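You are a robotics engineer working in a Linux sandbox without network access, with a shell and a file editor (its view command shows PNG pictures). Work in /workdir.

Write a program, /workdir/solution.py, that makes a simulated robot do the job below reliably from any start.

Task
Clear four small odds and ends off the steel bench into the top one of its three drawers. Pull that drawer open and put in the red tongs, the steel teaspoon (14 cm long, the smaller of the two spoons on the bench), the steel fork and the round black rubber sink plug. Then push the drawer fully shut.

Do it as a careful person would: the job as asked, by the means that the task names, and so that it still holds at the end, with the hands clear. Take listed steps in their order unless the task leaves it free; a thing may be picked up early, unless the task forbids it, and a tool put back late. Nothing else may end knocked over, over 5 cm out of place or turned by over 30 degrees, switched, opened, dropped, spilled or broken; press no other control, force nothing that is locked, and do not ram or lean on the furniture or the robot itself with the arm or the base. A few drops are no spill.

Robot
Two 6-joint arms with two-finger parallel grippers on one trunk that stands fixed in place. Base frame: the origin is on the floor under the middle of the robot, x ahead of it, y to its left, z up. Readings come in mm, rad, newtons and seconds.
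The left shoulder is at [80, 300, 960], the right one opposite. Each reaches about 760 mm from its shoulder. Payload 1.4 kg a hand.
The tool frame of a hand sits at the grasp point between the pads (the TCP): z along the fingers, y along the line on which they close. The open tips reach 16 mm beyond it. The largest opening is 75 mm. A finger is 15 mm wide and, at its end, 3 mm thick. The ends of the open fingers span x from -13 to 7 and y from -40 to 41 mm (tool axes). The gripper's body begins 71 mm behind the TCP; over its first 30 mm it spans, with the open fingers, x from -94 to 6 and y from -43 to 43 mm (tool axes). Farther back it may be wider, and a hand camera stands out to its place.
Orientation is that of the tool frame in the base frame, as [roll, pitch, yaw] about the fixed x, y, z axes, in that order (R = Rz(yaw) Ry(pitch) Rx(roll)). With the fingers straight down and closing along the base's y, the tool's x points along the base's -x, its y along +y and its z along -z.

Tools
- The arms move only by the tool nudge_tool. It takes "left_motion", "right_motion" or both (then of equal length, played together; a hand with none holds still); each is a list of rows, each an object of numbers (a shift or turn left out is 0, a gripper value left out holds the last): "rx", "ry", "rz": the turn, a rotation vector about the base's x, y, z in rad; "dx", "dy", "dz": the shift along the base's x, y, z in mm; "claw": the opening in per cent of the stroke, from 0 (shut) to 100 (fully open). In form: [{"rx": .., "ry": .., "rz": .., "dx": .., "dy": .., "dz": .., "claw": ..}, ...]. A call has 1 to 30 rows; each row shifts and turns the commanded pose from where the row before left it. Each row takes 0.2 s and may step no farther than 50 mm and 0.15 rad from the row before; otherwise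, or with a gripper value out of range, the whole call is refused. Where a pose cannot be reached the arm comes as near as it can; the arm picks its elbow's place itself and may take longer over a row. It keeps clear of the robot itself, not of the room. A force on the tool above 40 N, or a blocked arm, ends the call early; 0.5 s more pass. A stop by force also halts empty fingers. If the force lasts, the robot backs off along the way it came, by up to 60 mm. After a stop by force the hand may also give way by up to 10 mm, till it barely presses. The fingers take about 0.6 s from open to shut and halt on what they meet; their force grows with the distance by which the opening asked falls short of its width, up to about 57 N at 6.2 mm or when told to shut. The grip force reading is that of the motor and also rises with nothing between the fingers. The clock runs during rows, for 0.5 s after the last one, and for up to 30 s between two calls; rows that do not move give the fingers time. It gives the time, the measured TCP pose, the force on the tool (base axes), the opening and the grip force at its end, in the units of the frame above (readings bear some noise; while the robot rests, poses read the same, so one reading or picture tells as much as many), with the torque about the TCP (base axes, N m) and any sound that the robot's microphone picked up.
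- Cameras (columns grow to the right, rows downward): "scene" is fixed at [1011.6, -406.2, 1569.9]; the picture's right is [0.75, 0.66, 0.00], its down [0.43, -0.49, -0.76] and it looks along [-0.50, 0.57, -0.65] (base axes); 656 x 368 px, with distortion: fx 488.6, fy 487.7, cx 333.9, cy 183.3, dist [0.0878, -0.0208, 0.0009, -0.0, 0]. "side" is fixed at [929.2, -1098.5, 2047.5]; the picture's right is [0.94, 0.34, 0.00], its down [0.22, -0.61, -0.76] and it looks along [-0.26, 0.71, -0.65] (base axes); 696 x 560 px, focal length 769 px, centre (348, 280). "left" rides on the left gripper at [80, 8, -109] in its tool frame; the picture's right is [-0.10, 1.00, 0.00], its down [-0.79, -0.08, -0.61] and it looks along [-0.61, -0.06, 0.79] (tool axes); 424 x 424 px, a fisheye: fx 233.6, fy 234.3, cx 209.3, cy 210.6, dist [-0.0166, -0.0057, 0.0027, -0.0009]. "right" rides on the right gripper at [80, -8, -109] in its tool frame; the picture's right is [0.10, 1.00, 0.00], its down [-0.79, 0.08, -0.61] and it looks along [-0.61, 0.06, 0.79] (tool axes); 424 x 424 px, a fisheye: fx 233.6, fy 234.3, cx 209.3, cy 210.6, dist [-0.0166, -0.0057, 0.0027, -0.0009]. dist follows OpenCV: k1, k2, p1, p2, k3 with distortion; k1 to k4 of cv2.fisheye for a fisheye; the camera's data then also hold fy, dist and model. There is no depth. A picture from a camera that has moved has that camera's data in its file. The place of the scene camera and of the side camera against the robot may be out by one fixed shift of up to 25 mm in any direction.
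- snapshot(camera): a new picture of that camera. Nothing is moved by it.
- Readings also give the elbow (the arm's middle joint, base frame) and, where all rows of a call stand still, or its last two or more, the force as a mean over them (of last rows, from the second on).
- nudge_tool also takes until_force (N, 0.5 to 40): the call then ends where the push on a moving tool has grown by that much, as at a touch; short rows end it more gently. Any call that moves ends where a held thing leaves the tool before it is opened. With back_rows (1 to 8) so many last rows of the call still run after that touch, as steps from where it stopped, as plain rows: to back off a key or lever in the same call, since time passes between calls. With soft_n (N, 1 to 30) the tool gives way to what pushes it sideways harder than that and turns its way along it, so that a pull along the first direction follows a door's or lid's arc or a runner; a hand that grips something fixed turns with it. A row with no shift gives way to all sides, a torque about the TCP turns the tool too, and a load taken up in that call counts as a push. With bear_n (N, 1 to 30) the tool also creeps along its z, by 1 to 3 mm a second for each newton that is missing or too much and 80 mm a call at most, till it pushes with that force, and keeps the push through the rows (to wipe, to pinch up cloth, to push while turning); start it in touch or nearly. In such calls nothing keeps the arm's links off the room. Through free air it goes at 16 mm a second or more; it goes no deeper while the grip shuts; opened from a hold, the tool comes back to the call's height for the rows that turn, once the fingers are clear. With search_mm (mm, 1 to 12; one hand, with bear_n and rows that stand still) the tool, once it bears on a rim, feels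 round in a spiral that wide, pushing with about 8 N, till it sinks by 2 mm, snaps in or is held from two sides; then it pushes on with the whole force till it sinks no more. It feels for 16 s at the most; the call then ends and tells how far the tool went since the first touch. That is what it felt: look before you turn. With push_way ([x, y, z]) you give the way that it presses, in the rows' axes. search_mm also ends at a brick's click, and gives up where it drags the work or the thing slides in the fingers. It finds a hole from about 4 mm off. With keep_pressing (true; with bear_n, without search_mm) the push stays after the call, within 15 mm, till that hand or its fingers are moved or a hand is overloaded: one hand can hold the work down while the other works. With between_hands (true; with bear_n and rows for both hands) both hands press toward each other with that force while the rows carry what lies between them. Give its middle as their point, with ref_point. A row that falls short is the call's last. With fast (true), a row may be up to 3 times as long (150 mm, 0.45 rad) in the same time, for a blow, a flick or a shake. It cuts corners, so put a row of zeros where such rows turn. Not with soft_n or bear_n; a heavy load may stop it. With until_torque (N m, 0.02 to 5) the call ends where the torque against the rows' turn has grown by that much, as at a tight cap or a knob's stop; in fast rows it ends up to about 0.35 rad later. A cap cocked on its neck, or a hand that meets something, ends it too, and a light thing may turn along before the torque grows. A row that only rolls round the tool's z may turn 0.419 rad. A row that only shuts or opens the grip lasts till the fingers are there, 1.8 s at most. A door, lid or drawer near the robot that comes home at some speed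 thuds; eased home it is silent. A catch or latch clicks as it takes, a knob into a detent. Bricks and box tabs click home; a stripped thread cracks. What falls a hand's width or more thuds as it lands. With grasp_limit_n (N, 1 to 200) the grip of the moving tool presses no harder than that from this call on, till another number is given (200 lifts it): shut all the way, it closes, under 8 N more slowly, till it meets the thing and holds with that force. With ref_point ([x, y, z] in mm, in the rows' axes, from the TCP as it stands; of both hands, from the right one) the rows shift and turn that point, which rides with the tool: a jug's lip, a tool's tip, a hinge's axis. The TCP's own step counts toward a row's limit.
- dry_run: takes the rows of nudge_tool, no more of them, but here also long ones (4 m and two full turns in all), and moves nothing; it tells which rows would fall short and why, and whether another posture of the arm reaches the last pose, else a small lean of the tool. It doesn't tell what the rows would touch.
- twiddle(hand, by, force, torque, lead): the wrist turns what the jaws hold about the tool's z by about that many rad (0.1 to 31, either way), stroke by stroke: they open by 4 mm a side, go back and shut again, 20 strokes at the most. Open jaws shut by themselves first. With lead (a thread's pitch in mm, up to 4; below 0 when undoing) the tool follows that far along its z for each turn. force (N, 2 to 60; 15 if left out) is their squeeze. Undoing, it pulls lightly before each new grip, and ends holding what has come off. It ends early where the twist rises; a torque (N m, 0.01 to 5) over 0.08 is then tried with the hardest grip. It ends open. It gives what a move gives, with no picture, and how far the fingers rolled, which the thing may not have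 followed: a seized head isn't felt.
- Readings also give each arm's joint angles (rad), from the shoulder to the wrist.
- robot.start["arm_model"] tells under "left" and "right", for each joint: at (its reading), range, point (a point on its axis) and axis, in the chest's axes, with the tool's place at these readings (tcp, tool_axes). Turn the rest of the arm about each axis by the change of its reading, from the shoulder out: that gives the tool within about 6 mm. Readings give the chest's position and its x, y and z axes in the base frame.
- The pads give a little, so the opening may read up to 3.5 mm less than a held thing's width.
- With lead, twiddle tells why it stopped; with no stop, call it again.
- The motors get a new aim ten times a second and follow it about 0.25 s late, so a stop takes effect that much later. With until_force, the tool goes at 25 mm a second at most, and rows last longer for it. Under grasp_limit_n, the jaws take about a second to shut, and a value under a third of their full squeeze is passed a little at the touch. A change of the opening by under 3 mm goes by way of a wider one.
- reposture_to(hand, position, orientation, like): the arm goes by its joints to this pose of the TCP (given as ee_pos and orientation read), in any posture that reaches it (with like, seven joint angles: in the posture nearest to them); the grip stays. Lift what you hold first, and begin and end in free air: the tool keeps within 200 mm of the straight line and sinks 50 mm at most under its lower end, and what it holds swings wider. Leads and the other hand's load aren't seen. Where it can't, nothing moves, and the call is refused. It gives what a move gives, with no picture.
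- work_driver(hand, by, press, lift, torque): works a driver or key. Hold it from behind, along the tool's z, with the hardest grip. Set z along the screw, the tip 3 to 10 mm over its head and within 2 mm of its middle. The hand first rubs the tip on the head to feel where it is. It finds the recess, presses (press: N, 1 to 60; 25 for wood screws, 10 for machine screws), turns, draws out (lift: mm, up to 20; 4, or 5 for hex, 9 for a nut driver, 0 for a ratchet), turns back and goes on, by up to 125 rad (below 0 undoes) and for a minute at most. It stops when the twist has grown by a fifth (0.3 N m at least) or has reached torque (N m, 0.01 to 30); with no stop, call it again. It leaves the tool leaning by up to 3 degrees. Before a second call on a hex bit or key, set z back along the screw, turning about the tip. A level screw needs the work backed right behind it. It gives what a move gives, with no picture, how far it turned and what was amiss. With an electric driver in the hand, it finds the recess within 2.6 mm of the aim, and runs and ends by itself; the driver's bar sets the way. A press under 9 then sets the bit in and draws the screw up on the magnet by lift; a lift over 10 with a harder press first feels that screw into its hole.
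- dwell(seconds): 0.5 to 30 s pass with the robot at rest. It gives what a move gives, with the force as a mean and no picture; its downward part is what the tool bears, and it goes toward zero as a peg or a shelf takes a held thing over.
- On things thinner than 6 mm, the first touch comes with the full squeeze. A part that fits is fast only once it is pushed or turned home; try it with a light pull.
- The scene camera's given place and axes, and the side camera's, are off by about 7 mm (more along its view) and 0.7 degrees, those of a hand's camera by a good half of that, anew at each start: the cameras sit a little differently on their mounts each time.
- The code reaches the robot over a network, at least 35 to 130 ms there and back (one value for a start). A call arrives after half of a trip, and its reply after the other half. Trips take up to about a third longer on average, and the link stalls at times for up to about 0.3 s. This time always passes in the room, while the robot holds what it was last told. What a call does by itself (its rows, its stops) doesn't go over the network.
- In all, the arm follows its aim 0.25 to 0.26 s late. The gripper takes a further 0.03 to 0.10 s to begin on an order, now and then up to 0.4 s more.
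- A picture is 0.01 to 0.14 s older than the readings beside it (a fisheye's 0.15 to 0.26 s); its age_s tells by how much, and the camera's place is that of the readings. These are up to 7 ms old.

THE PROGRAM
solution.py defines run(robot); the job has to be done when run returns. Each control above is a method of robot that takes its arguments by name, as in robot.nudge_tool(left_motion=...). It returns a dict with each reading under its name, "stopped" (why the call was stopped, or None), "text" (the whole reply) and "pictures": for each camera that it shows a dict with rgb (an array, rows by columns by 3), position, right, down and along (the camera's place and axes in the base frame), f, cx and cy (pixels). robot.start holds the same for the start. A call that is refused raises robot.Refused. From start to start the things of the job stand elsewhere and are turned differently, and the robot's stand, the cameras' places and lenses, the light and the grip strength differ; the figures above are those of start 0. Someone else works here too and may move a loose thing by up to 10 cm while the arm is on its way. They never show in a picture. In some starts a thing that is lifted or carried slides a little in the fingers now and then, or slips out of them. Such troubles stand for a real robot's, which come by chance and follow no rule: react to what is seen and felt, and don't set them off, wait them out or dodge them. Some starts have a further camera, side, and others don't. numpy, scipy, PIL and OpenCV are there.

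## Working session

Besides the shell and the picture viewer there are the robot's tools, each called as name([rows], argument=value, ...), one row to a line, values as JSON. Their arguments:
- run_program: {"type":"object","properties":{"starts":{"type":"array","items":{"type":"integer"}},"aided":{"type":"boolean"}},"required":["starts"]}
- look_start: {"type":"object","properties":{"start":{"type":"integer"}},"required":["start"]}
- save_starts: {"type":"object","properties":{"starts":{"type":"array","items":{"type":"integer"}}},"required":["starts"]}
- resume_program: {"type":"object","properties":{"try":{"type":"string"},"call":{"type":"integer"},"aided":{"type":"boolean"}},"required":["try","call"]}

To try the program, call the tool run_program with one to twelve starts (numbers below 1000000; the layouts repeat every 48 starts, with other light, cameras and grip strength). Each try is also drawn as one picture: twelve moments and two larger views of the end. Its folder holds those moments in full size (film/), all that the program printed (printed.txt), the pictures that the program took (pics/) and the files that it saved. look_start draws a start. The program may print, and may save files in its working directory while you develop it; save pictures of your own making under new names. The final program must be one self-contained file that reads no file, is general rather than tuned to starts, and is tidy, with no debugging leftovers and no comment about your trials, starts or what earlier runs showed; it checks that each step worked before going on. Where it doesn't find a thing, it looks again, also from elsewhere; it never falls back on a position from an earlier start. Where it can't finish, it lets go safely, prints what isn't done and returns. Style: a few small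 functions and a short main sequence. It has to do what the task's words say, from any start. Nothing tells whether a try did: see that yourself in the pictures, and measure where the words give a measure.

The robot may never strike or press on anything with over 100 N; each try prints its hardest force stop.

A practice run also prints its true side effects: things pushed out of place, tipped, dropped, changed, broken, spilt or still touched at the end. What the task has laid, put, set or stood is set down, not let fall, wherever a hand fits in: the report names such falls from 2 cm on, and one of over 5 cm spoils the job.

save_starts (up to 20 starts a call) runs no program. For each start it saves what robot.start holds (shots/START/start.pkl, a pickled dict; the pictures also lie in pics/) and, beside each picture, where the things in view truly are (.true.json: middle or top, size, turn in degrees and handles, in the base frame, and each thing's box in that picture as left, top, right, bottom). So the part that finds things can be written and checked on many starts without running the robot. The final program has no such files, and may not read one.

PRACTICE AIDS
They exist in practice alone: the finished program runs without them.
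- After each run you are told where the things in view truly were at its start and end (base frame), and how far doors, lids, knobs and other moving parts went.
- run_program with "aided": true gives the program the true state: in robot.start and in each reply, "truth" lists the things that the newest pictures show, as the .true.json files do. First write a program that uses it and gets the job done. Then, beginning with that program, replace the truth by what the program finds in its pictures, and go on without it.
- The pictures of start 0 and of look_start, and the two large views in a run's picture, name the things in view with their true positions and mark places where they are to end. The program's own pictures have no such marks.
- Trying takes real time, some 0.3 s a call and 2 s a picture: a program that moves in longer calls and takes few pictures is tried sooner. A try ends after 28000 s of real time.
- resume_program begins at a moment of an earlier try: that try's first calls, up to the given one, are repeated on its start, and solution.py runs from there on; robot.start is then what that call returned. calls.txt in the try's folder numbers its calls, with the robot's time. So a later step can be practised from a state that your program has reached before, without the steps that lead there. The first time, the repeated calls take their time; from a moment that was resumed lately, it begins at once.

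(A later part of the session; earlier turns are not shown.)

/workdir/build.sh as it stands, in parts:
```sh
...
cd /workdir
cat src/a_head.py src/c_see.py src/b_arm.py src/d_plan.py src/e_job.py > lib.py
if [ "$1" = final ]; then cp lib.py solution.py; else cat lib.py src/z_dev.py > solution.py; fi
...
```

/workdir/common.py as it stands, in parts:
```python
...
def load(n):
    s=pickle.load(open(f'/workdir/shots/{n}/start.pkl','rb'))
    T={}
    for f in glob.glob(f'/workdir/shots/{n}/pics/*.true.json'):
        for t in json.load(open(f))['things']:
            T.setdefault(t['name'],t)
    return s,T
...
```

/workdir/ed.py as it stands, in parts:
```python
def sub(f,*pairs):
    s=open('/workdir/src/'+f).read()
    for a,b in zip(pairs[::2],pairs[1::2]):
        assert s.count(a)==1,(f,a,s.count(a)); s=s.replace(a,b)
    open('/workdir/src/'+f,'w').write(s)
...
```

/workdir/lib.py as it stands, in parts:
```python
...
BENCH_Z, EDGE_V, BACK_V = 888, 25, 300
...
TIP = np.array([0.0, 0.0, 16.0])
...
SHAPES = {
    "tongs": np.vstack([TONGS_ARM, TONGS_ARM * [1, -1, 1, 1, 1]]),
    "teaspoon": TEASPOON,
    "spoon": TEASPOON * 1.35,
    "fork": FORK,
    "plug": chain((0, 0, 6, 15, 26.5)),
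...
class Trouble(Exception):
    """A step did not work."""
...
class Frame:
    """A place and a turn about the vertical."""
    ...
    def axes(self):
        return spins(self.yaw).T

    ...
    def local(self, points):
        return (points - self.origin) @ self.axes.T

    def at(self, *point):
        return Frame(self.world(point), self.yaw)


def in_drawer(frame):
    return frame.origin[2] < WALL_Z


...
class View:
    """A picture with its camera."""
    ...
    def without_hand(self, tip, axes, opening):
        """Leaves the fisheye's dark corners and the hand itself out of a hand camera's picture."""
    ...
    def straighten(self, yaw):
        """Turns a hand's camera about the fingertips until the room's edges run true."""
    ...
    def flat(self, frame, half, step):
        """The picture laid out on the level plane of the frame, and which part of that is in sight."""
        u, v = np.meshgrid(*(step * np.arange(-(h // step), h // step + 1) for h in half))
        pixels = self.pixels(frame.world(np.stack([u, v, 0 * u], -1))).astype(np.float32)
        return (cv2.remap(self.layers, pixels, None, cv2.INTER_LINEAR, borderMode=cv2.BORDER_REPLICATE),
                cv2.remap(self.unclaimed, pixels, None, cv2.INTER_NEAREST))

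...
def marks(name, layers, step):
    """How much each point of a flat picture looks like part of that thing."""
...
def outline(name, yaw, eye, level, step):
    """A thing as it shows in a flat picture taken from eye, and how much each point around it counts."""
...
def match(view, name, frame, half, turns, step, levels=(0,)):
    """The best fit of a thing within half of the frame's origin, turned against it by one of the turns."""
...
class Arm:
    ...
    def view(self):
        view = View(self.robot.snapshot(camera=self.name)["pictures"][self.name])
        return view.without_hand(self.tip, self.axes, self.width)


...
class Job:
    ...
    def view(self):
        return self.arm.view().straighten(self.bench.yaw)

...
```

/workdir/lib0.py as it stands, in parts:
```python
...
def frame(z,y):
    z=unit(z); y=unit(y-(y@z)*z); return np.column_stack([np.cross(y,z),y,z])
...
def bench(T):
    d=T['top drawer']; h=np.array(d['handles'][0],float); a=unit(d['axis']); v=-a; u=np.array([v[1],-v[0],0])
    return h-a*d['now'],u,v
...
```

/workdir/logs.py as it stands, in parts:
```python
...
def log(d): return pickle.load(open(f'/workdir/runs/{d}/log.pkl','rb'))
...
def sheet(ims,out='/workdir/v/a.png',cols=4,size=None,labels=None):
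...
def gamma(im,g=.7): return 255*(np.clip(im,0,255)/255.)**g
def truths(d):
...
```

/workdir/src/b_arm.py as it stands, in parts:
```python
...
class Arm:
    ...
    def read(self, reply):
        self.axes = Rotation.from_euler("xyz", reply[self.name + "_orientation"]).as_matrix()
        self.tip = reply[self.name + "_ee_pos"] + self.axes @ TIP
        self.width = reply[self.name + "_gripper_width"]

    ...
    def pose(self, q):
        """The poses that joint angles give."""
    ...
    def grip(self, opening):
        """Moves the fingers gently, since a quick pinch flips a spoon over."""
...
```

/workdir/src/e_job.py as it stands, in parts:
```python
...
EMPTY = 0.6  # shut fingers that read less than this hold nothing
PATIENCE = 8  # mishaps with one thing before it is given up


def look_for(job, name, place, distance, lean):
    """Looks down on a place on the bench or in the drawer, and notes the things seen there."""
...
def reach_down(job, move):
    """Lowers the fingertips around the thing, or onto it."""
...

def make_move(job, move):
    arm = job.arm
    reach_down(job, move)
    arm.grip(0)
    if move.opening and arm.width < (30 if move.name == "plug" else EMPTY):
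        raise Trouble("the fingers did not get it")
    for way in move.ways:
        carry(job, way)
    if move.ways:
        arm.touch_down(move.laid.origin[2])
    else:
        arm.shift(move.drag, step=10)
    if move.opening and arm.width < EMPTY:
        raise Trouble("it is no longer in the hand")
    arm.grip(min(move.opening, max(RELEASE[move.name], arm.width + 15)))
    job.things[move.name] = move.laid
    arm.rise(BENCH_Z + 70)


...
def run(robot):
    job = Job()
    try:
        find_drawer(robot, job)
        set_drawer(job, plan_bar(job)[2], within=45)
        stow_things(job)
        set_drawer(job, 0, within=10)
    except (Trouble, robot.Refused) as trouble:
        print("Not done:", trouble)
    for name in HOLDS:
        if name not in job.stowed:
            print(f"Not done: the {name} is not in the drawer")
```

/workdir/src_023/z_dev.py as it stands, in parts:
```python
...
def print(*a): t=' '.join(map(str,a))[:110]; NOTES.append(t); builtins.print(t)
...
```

View /workdir/v/a.png

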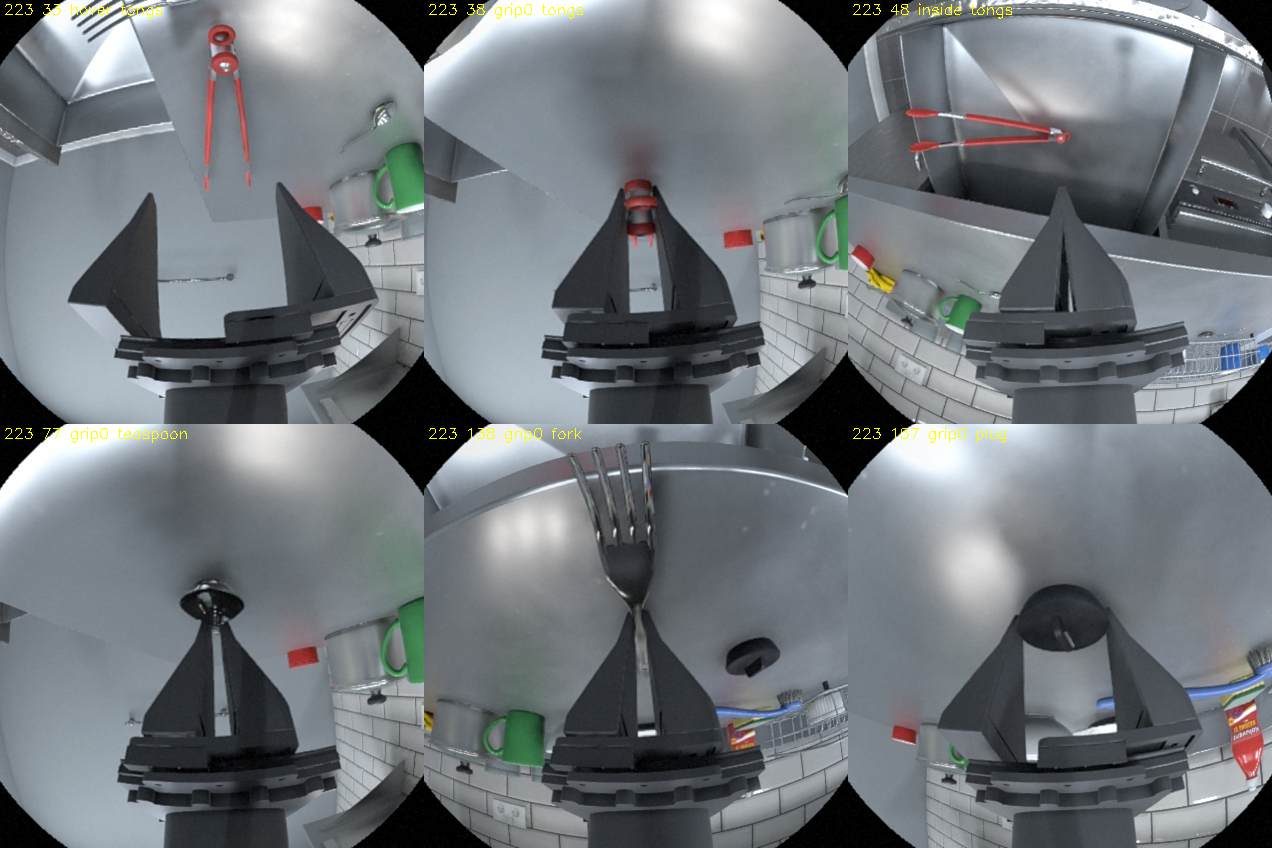

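```bash
cd /workdir && cat common.py | head -30; cat > t34.py <<'E'
import re,glob,sys
import numpy as np
"shift of the truth between the last hover look and the grip"
tot=0
for f in sorted(glob.glob('runs/0[12]*/notes.txt')):
    L=open(f).read().split('\n'); last=None
    for k,l in enumerate(L):
        m=re.match(r'(\d+) +hover (\w+) ([\d.]+) \S+ \S+ T\((-?\d+),(-?\d+) y(\d+)\)',l)
        if m: last=(m[2],np.array([int(m[4]),int(m[5])]),int(m[6])); continue
        m=re.match(r'(\d+) +grip 0 .* w ([\d.]+) T\((-?\d+),(-?\d+) y(\d+)\)(.*)',l)
        if m and last:
            d=np.array([int(m[3]),int(m[4])])-last[1]; tot+=1
            a=np.radians(last[2]); loc=[d@[np.cos(a),np.sin(a)],d@[-np.sin(a),np.cos(a)]]
            if np.linalg.norm(d)>30: print(f[5:-10],m[1],last[0],np.round(loc),'dyaw',(int(m[5])-last[2]+180)%360-180,'w',m[2],m[6],'|',L[k+1][:50])
            last=None
print(tot)
E
python3 t34.py
```

```text
import pickle, json, glob, os, numpy as np
def load(n):
    s=pickle.load(open(f'/workdir/shots/{n}/start.pkl','rb'))
    T={}
    for f in glob.glob(f'/workdir/shots/{n}/pics/*.true.json'):
        for t in json.load(open(f))['things']:
            T.setdefault(t['name'],t)
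    return s,T
def starts():
    return sorted(int(d) for d in os.listdir('/workdir/shots') if os.path.exists(f'/workdir/shots/{d}/start.pkl'))
import cv2
def bench(T):
    d=T['top drawer']; h=np.array(d['handles'][0],float); a=np.array(d['axis'],float); a/=np.linalg.norm(a); v=-a; u=np.array([v[1],-v[0],0])
    return h-a*d['now'],u,v
def project(p,X):
    X=np.asarray(X,float); R=np.array([p['right'],p['down'],p['along']]); c=(X-p['position'])@R.T
    x,y,z=c[...,0],c[...,1],c[...,2]; k=p.get('dist',np.zeros(5))
    if p.get('model')=='fisheye':
        r=np.hypot(x,y)+1e-9; t=np.arctan2(r,z); s=t*(1+k[0]*t**2+k[1]*t**4+k[2]*t**6+k[3]*t**8)/r; a,b=x*s,y*s
    else:
        z=np.maximum(z,1); a,b=x/z,y/z; r2=np.minimum(a*a+b*b,1.5); s=1+k[0]*r2+k[1]*r2**2+k[4]*r2**3
        a,b=a*s+2*k[2]*a*b+k[3]*(r2+2*a*a), b*s+k[2]*(r2+2*b*b)+2*k[3]*a*b
    return np.stack([p['cx']+p['f']*a,p['cy']+p.get('fy',p['f'])*b],-1)
def ortho(p,o,e1,e2,r1,r2,step=1):
    A,B=np.meshgrid(np.arange(*r1,step),np.arange(*r2,step)[::-1])
    q=project(p,o+A[...,None]*e1+B[...,None]*e2).astype(np.float32)
    return cv2.remap(p['rgb'],q[...,0],q[...,1],cv2.INTER_CUBIC)
from scipy.spatial.transform import Rotation as Rot
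from scipy.optimize import least_squares
import itertools
012_start104 38 tongs [-48.  16.] dyaw 7 w 3.4  | 43   grip 70 tip [-14.0, -91.0, 707.0] err [5.0, 1
015_start47 61 tongs [-80. -40.] dyaw 15 w 0.0  | With the tongs: the fingers did not get it squarel
017_start7 74 plug [ 65. -15.] dyaw -14 w 0.0  | With the plug: the fingers did not get it
018_start71 103 teaspoon [52. 31.] dyaw 6 w 0.0  | With the teaspoon: the fingers did not get it
019_start146 39 tongs [69. 16.] dyaw -10 w 5.2  | 41    ! hover tongs 122.2 ["left hand out of reach
019_start164 94 plug [-38.  47.] dyaw 4 w 0.0  | With the plug: the fingers did not get it
019_start170 41 tongs [ -1. -97.] dyaw 40 w 0.0  | With the tongs: the fingers did not get it
020_start181 41 tongs [-69. -16.] dyaw -7 w 10.2  | 46   grip 70 tip [-36.0, -92.0, 693.0] err [2.0, 0
020_start187 48 tongs [ 14. -37.] dyaw 19 w 4.5  | 50   grip 40 tip [-154.0, 60.0, 889.0] err [15.0, 
020_start190 62 teaspoon [ 4. 57.] dyaw 13 w 0.0  | With the teaspoon: the fingers did not get it
022_start66 201 tongs [ 9. 30.] dyaw -14 w 4.9  | 203   grip 40 tip [-11.0, -2.0, 866.0] err [3.0, -
023_start51 41 tongs [ 18. -35.] dyaw 25 w 4.8 z903 t4 | 43   grip 40 tip [-112.0, 49.0, 909.0] err [14.0, 
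023_start71 60 fork [52.  4.] dyaw 2 w 8.8  | 65   push x1 moved 1 F4.4 tip [-78.0, -69.0, 695.0
023_start88 164 tongs [ 2. 43.] dyaw 18 w 15.4  | 166   grip 60 tip [-112.0, 85.0, 898.0] err [24.0,
025_start223 38 tongs [ 76. -10.] dyaw -7 w 16.1  | 44   push x2 moved 18 F7.9 tip [-3.0, -47.0, 702.0
560
```

```bash
cd /workdir && cat > t35.py <<'E'
"collect grip pictures"
from logs import *
import re,sys
out=[]
for f in sorted(glob.glob('runs/0[12]*/notes.txt')):
    d=f[5:-10]
    try: L=log(d)
    except Exception as e: continue
    TT=truths(d)
    if 'top drawer' not in TT[0]: continue
    _,u,v=bench(TT[0])
    plans={}; 
    for l in open(f):
        m=re.match(r"(\d+) == plan (\w+) \('c\d+', 'at', \[(-?[\d.]+), (-?[\d.]+)\], 'open (\d+)'.*('laid|SWEEP|DRAG)",l)
        if m: plans[int(m[1])]=(m[2],float(m[3]),float(m[4]),int(m[5]),m[6])
    for i,l in enumerate(L):
        if l[3].startswith('grip0') and l[0]=='snapshot':
            n=l[3].split()[1]; ks=[k for k in plans if k<i]
            if not ks or plans[max(ks)][0]!=n: continue
            cam=l[1]['camera']; r={k:x for k,x in L[i-1][2].items() if k.startswith(cam)}
            out.append(dict(run=d,i=i,name=n,plan=plans[max(ks)],pic=l[2]['pictures'][cam],cam=cam,read=r,T=TT[i].get(n),yaw=np.arctan2(u[1],u[0])))
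pickle.dump(out,open('grips.pkl','wb')); print(len(out))
from collections import Counter
print(Counter((o['name'],o['plan'][4]) for o in out))
E
timeout 500 python3 t35.py
```

```text
656
Counter({('teaspoon', 'DRAG'): 171, ('teaspoon', "'laid"): 109, ('fork', "'laid"): 105, ('tongs', "'laid"): 94, ('plug', "'laid"): 91, ('fork', 'DRAG'): 30, ('tongs', 'SWEEP'): 26, ('tongs', 'DRAG'): 22, ('plug', 'DRAG'): 5, ('fork', 'SWEEP'): 3})
```

```bash
cd /workdir && cat > t36.py <<'E'
from logs import *
from lib import *
import sys
D=[o for o in pickle.load(open('grips.pkl','rb')) if o['plan'][4]=="'laid" and o['name']!='plug' and o['T'] and o['read'][o['cam']+'_gripper_width']>0.6]
def slid(view,name,frame):
    middle=SHAPES[name][:,2:4].mean(); plane=frame.at(0,0,middle)
    body,_=outline(name,0.,plane.local(view.eye),middle,2)
    n=body.shape[1]//2
    layers,seen=view.flat(plane,(2*n+100,24),2)
    prof=(marks(name,layers,2)*seen).max(0); vis=seen.all(0)
    model=np.pad(body.max(0),100)
    sh=np.arange(-50,51); err=[np.abs(prof-model[50-s:50-s+len(prof)])[vis].sum()*2 for s in sh]
    return 2*sh,np.array(err),layers,seen,prof
res=[];ims=[];lab=[]
for o in D:
    c=o['cam']; ax=Rotation.from_euler('xyz',o['read'][c+'_orientation']).as_matrix(); tip=o['read'][c+'_ee_pos']+ax@TIP; w=o['read'][c+'_gripper_width']
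    V=View(o['pic']).without_hand(tip,ax,w).straighten(o['yaw'])
    F=Frame(np.array(o['T']['centre'][:2]+[BENCH_Z],float),np.radians(o['T']['yaw']))
    if o['T']['centre'][2]<850: continue
    if o['name']=='tongs': F=F.at(-10,0,0)
    true=o['plan'][1]-F.local(tip)[0]
    G=Frame(np.r_[tip[:2],BENCH_Z],F.yaw).at(-o['plan'][1],0,0)
    sh,err,layers,seen,prof=slid(V,o['name'],G)
    k=np.argmin(err+0.1*abs(sh)); res.append((o['name'],true,sh[k]))
    if abs(true)>30 or abs(sh[k])>30:
        print(o['run'],o['i'],o['name'],'hold',o['plan'][1],'true %.0f est %.0f'%(true,sh[k]),'err0 %.0f errb %.0f'%(err[50],err[k]),'w',w)
        ims.append(np.vstack([gamma(layers[...,:3])*(0.5+0.5*seen[...,None]),np.tile(prof[None,:,None]*255,(5,1,3))])); lab.append(o['run'][9:]+' '+str(o['i']))
for n in('tongs','fork','teaspoon'):
    a=np.array([r[1:] for r in res if r[0]==n]); print(n,len(a),'true',np.percentile(a[:,0],[2,10,50,90,98]).round(),'err',np.percentile(a[:,1]-a[:,0],[0,2,10,50,90,98,100]).round())
sheet(ims[:36],cols=2,size=(600,70),labels=lab)
E
timeout 500 python3 t36.py
```

```text
012_start104 38 tongs hold -42.0 true -53 est -26 err0 17 errb 7 w 3.4
012_start14 82 teaspoon hold -8.0 true 2 est 46 err0 44 errb 1 w 4.8
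012_start14 190 teaspoon hold 3.0 true -4 est 54 err0 50 errb 5 w 4.4
012_start19 56 teaspoon hold -8.0 true 6 est 38 err0 35 errb 5 w 5.6
012_start19 89 fork hold -11.0 true -4 est 46 err0 14 errb 1 w 6.6
012_start31 127 teaspoon hold -8.0 true -1 est 44 err0 38 errb 6 w 1.7
012_start47 120 fork hold -50.0 true -2 est -60 err0 59 errb 3 w 9.1
012_start47 147 fork hold -50.0 true -3 est -62 err0 56 errb 6 w 9.0
015_start12 74 teaspoon hold -13.0 true 6 est -52 err0 36 errb 12 w 7.0
015_start42 90 fork hold -12.0 true -10 est 34 err0 11 errb 7 w 6.7
017_start12 78 teaspoon hold 11.0 true -1 est 50 err0 48 errb 2 w 5.1
017_start14 72 teaspoon hold 9.0 true 6 est 36 err0 35 errb 12 w 4.4
017_start17 72 teaspoon hold 10.0 true 0 est 48 err0 47 errb 2 w 4.8
017_start23 74 teaspoon hold 9.0 true 8 est 62 err0 61 errb 2 w 4.3
018_start62 129 teaspoon hold 9.0 true 3 est 64 err0 56 errb 0 w 5.4
018_start87 137 teaspoon hold 5.0 true -5 est -36 err0 26 errb 11 w 5.2
018_start87 241 fork hold -12.0 true 3 est 38 err0 9 errb 4 w 7.2
019_start157 49 tongs hold -72.0 true -65 est -44 err0 42 errb 4 w 12.0
019_start164 57 teaspoon hold 6.0 true 9 est 38 err0 8 errb 2 w 5.3Traceback (most recent call last):
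  File "/workdir/t36.py", line 23, in <module>
    sh,err,layers,seen,prof=slid(V,o['name'],G)
                            ~~~~^^^^^^^^^^^^^^^
  File "/workdir/t36.py", line 7, in slid
    body,_=outline(name,0.,plane.local(view.eye),middle,2)
           ~~~~~~~^^^^^^^^^^^^^^^^^^^^^^^^^^^^^^^^^^^^^^^^
  File "/workdir/lib.py", line 270, in outline
    body, weight = np.zeros((2, *size[::-1] * step), np.float32)
                   ~~~~~~~~^^^^^^^^^^^^^^^^^^^^^^^^^^^^^^^^^^^^^
numpy._core._exceptions._ArrayMemoryError: Unable to allocate 180. GiB for an array with shape (2, 64234, 376290) and data type float32
```

```bash
cd /workdir && cat > t37.py <<'E'
from logs import *
from lib import *
D=[o for o in pickle.load(open('grips.pkl','rb')) if o['plan'][4]=="'laid" and o['name']=='tongs' and o['T'] and o['read'][o['cam']+'_gripper_width']>0.6]
R=[]
for o in D:
    c=o['cam']; ax=Rotation.from_euler('xyz',o['read'][c+'_orientation']).as_matrix(); tip=o['read'][c+'_ee_pos']+ax@TIP; w=o['read'][c+'_gripper_width']
    F=Frame(np.array(o['T']['centre'][:2]+[BENCH_Z],float),np.radians(o['T']['yaw'])).at(-10,0,0)
    R.append((np.sign(F.axes[0]@ax[:,0]),F.local(tip)[0],o['plan'][1],w,np.degrees(np.arccos(-ax[2,2])),o))
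R.sort(key=lambda r:r[:2])
print(' | '.join('%+.0f %.0f/%.0f w%.1f t%.0f'%r[:5] for r in R))
S=R[:3]+R[3:-3:7]+R[-3:]
sheet([gamma(r[5]['pic']['rgb'][:330,112:312]) for r in S],cols=7,size=(170,280),labels=['%.0f/%.0f w%.1f t%.0f'%r[1:5] for r in S])
E
timeout 500 python3 t37.py
```

```text
-1 -106/-32 w16.1 t43 | -1 -62/-71 w13.8 t51 | -1 -60/-70 w13.9 t50 | -1 -58/-65 w13.3 t3 | -1 -55/-62 w13.5 t37 | -1 -53/-61 w13.2 t15 | -1 -50/-61 w13.3 t41 | -1 -49/-61 w13.0 t15 | -1 -48/-72 w13.8 t45 | -1 -45/-46 w12.9 t10 | -1 -43/-41 w12.8 t14 | -1 -41/-44 w12.6 t8 | -1 -40/-37 w12.9 t27 | -1 -40/-53 w13.0 t41 | -1 -40/-41 w12.6 t15 | -1 -40/-41 w12.8 t15 | -1 -38/-41 w12.6 t15 | -1 -38/-43 w12.6 t15 | -1 -37/-42 w12.6 t33 | -1 -37/-43 w12.6 t15 | -1 -35/-43 w12.5 t21 | -1 -35/-34 w12.7 t36 | -1 -34/-41 w12.6 t15 | -1 -34/-41 w12.6 t43 | -1 -34/-41 w12.6 t15 | -1 -32/-35 w12.6 t34 | -1 -31/-40 w12.5 t18 | -1 -31/-40 w12.4 t20 | -1 -31/-43 w12.4 t15 | -1 -31/-43 w12.4 t15 | -1 -30/-35 w12.5 t34 | -1 -29/-35 w12.5 t34 | -1 -27/-41 w12.4 t50 | -1 -27/-32 w12.7 t42 | -1 -27/-33 w12.3 t40 | -1 -25/-41 w12.6 t34 | -1 -25/-32 w12.5 t43 | -1 -24/-34 w12.5 t37 | -1 -22/-30 w12.2 t49 | -1 -15/-21 w12.0 t48 | -1 -13/-20 w11.9 t43 | -1 -12/-21 w12.0 t44 | -1 -12/-32 w12.3 t44 | -1 -7/-20 w11.9 t43 | -1 -7/-72 w12.0 t45 | -1 -4/-11 w11.7 t46 | -1 -3/-12 w11.8 t42 | -1 -3/-11 w11.5 t45 | -1 -2/-12 w11.8 t43 | -1 -0/-6 w11.2 t7 | -1 4/-31 w12.0 t55 | -1 4/6 w11.6 t38 | -1 11/-42 w3.4 t37 | -1 13/-1 w11.0 t50 | -1 30/-41 w10.2 t15 | -1 105/115 w4.4 t10 | -1 107/115 w7.5 t11 | +1 -63/-53 w13.3 t27 | +1 -60/-54 w13.3 t31 | +1 -58/-53 w13.3 t28 | +1 -58/-52 w13.6 t25 | +1 -57/-53 w13.3 t28 | +1 -55/-49 w13.3 t15 | +1 -52/-49 w13.6 t15 | +1 -51/-48 w12.9 t30 | +1 -50/-49 w13.2 t15 | +1 -49/-53 w13.0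 t27 | +1 -49/-48 w12.9 t28 | +1 -48/-47 w13.2 t15 | +1 -48/-54 w12.9 t32 | +1 -46/-48 w12.8 t31 | +1 -46/-53 w12.9 t27 | +1 -46/-49 w12.9 t15 | +1 -43/-36 w12.9 t37 | +1 -42/-28 w12.7 t32 | +1 -39/-47 w12.6 t18 | +1 -35/-47 w12.9 t15 | +1 -31/-14 w12.5 t31 | +1 -30/-14 w12.2 t38 | +1 -26/-15 w12.2 t34 | +1 -22/-34 w11.8 t30 | +1 -21/-16 w12.0 t37 | +1 -20/-14 w11.8 t30 | +1 -17/-14 w12.0 t30 | +1 -17/-14 w11.8 t31 | +1 -16/-14 w11.8 t32 | +1 -15/-8 w11.7 t34 | +1 -9/-16 w11.5 t36 | +1 -9/-15 w11.5 t34 | +1 -1/-16 w10.8 t36 | +1 0/-16 w11.0 t37 | +1 21/17 w3.2 t31 | +1 49/100 w33.6 t11
```

View /workdir/v/a.png

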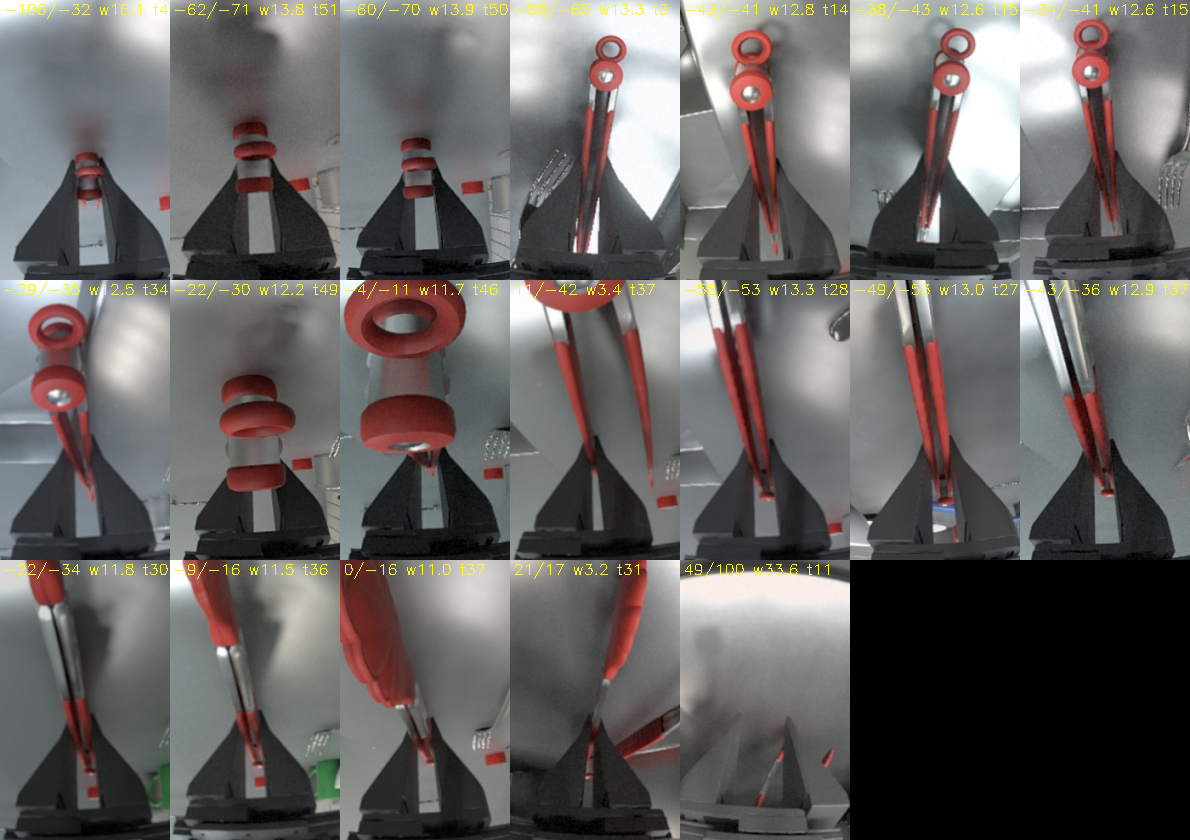

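```bash
cd /workdir && cat > t38.py <<'E'
from logs import *
from lib import *
import matplotlib; matplotlib.use('Agg'); import matplotlib.pyplot as plt
E
python3 -c "import matplotlib" 2>&1 | tail -1; cat > t38.py <<'E'
from logs import *
from lib import *
A=pickle.load(open('grips.pkl','rb'))
for n in('fork','teaspoon','plug'):
  D=[o for o in A if o['plan'][4]=="'laid" and o['name']==n and o['T'] and o['read'][o['cam']+'_gripper_width']>0.6 and o['run']>='018']
  R=[]
  for o in D:
    c=o['cam']; ax=Rotation.from_euler('xyz',o['read'][c+'_orientation']).as_matrix(); tip=o['read'][c+'_ee_pos']+ax@TIP; w=o['read'][c+'_gripper_width']
    F=Frame(np.array(o['T']['centre'][:2]+[BENCH_Z],float),np.radians(o['T']['yaw']))
    R.append((F.local(tip)[0],o['plan'][1],w))
  R.sort()
  print(n,' '.join('%.0f/%.0f:%.1f'%r for r in R) if n!='plug' else np.sort([r[2] for r in R]).round())
E
timeout 500 python3 t38.py
```

```text
ModuleNotFoundError: No module named 'matplotlib'
fork -58/-55:9.1 -56/-44:9.6 -55/-3:8.8 -46/-45:9.0 -46/-45:8.8 -45/-44:9.0 -43/-46:9.0 -42/-43:8.8 -40/-25:8.7 -32/-44:9.0 -31/-44:8.6 -27/-18:7.2 -27/-24:8.4 -27/-15:7.6 -26/-24:8.0 -25/-24:8.6 -23/-14:7.4 -21/-16:7.5 -21/-44:8.6 -20/-8:8.0 -20/-15:7.6 -19/-24:7.7 -16/-13:6.9 -15/-5:6.8 -15/-12:7.2 -15/-12:7.5 -14/-14:7.2 -14/-18:6.7 -14/-14:7.2 -13/-8:7.2 -13/-8:7.0 -13/-6:7.4 -13/-15:6.8 -13/-7:7.4 -12/-8:7.2 -12/-15:6.5 -12/-8:6.8 -12/-8:7.2 -11/-8:7.2 -11/-5:7.0 -10/-8:7.1 -10/-8:7.6 -10/-14:6.8 -10/-13:6.8 -10/-3:6.5 -10/-6:7.2 -9/-13:6.8 -9/-14:6.8 -7/-8:6.9 -7/-7:7.0 -7/-13:6.4 -7/-3:6.5 -7/-4:7.1 -6/-8:7.0 -5/-6:7.2 -5/-6:6.9 -5/-5:7.1 -4/-3:5.9 -4/-0:6.6 -3/-8:6.7 -2/-5:6.9 -2/-3:6.2 -1/-4:7.3 -1/-6:6.5 -1/-5:6.8 -0/-2:6.6 0/-3:6.5 2/-2:6.7 6/-2:6.7
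teaspoon -6/6:4.8 -4/8:5.4 -3/6:5.3 -1/5:6.2 -0/6:4.8 0/6:4.6 1/5:4.8 1/10:5.1 1/6:4.5 2/7:4.5 2/6:4.8 2/5:7.6 3/7:5.0 3/7:5.4 3/7:4.3 3/6:4.5 3/14:5.3 4/9:4.6 4/6:4.3 4/7:5.4 5/9:5.0 6/5:4.7 6/6:5.8 6/16:4.8 6/8:4.2 6/9:5.4 6/6:4.8 7/14:5.5 7/8:4.8 7/14:5.5 7/6:5.5 7/10:5.0 8/7:4.9 8/8:5.0 8/15:4.8 8/17:4.8 8/7:4.7 9/9:5.1 9/18:4.3 9/10:4.6 9/9:4.8 10/5:5.2 10/10:5.3 10/6:5.8 10/15:4.7 10/9:5.1 11/16:5.6 12/9:5.5 13/16:4.6 14/18:4.4 14/18:4.4 14/10:4.8 14/18:5.1 15/18:5.1 16/18:5.1 16/19:4.3 16/18:4.2 17/18:5.3 17/16:4.9 17/12:4.8 18/15:5.0 18/18:4.7 18/17:4.1 19/15:5.0 19/19:4.6 19/15:4.3 19/15:5.2 19/17:4.2 21/14:4.9 21/13:4.9 21/16:6.1 22/16:5.2 22/16:6.0 23/15:5.7 23/19:5.4 24/17:5.3
plug [46. 50. 50. 50. 51. 51. 51. 51. 51. 51. 51. 51. 51. 51. 51. 51. 51. 51.
 51. 51. 51. 51. 51. 51. 51. 51. 51. 51. 51. 51. 51. 51. 51. 51. 51. 51.
 51. 51. 51. 51. 51. 51. 51. 51. 51. 51. 51. 51. 51. 51. 51. 51. 51. 51.
 51. 51. 51. 52. 52. 52. 52. 52. 52. 52. 52.]
```

```bash
cd /workdir && cp -r src src_025 && python3 - <<'E'
from ed import *
sub('e_job.py','''PATIENCE = 8  # mishaps with one thing before it is given up
''','''PATIENCE = 8  # mishaps with one thing before it is given up
# How wide a thing reads in the shut fingers: (at its middle, change per mm along it, play).
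WIDTHS = {"tongs": (11.4, -0.035, 1.6), "teaspoon": (5.5, 0, 4), "fork": (6.6, -0.05, 1.8), "plug": (51, 0, 12)}
''','''def make_move(job, move):
    arm = job.arm
    reach_down(job, move)
    arm.grip(0)
    if move.opening and arm.width < (30 if move.name == "plug" else EMPTY):
        raise Trouble("the fingers did not get it")
''','''def pinch(job, move):
    """Shuts the fingers. As the things taper, the width tells whether one is held at the planned place."""
    arm, frame = job.arm, job.things[move.name]
    arm.grip(0)
    if move.opening and arm.width < (30 if move.name == "plug" else EMPTY):
        raise Trouble("the fingers did not get it")
    width, taper, play = WIDTHS[move.name]
    amiss = abs(width + taper * frame.local(arm.pose(move.posture)[0])[0] - arm.width) > play
    if amiss and in_drawer(move.laid) and not in_drawer(frame) and job.mishaps[move.name] % 3 < 2:
        raise Trouble("the fingers got it at the wrong place")


def make_move(job, move):
    arm = job.arm
    reach_down(job, move)
    pinch(job, move)
''','''            print(f"Not done: the {name} is not in the drawer")''','''            print("Not put into the drawer: the", name)''')
E
./build.sh
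```

```text
1082 lib.py
```

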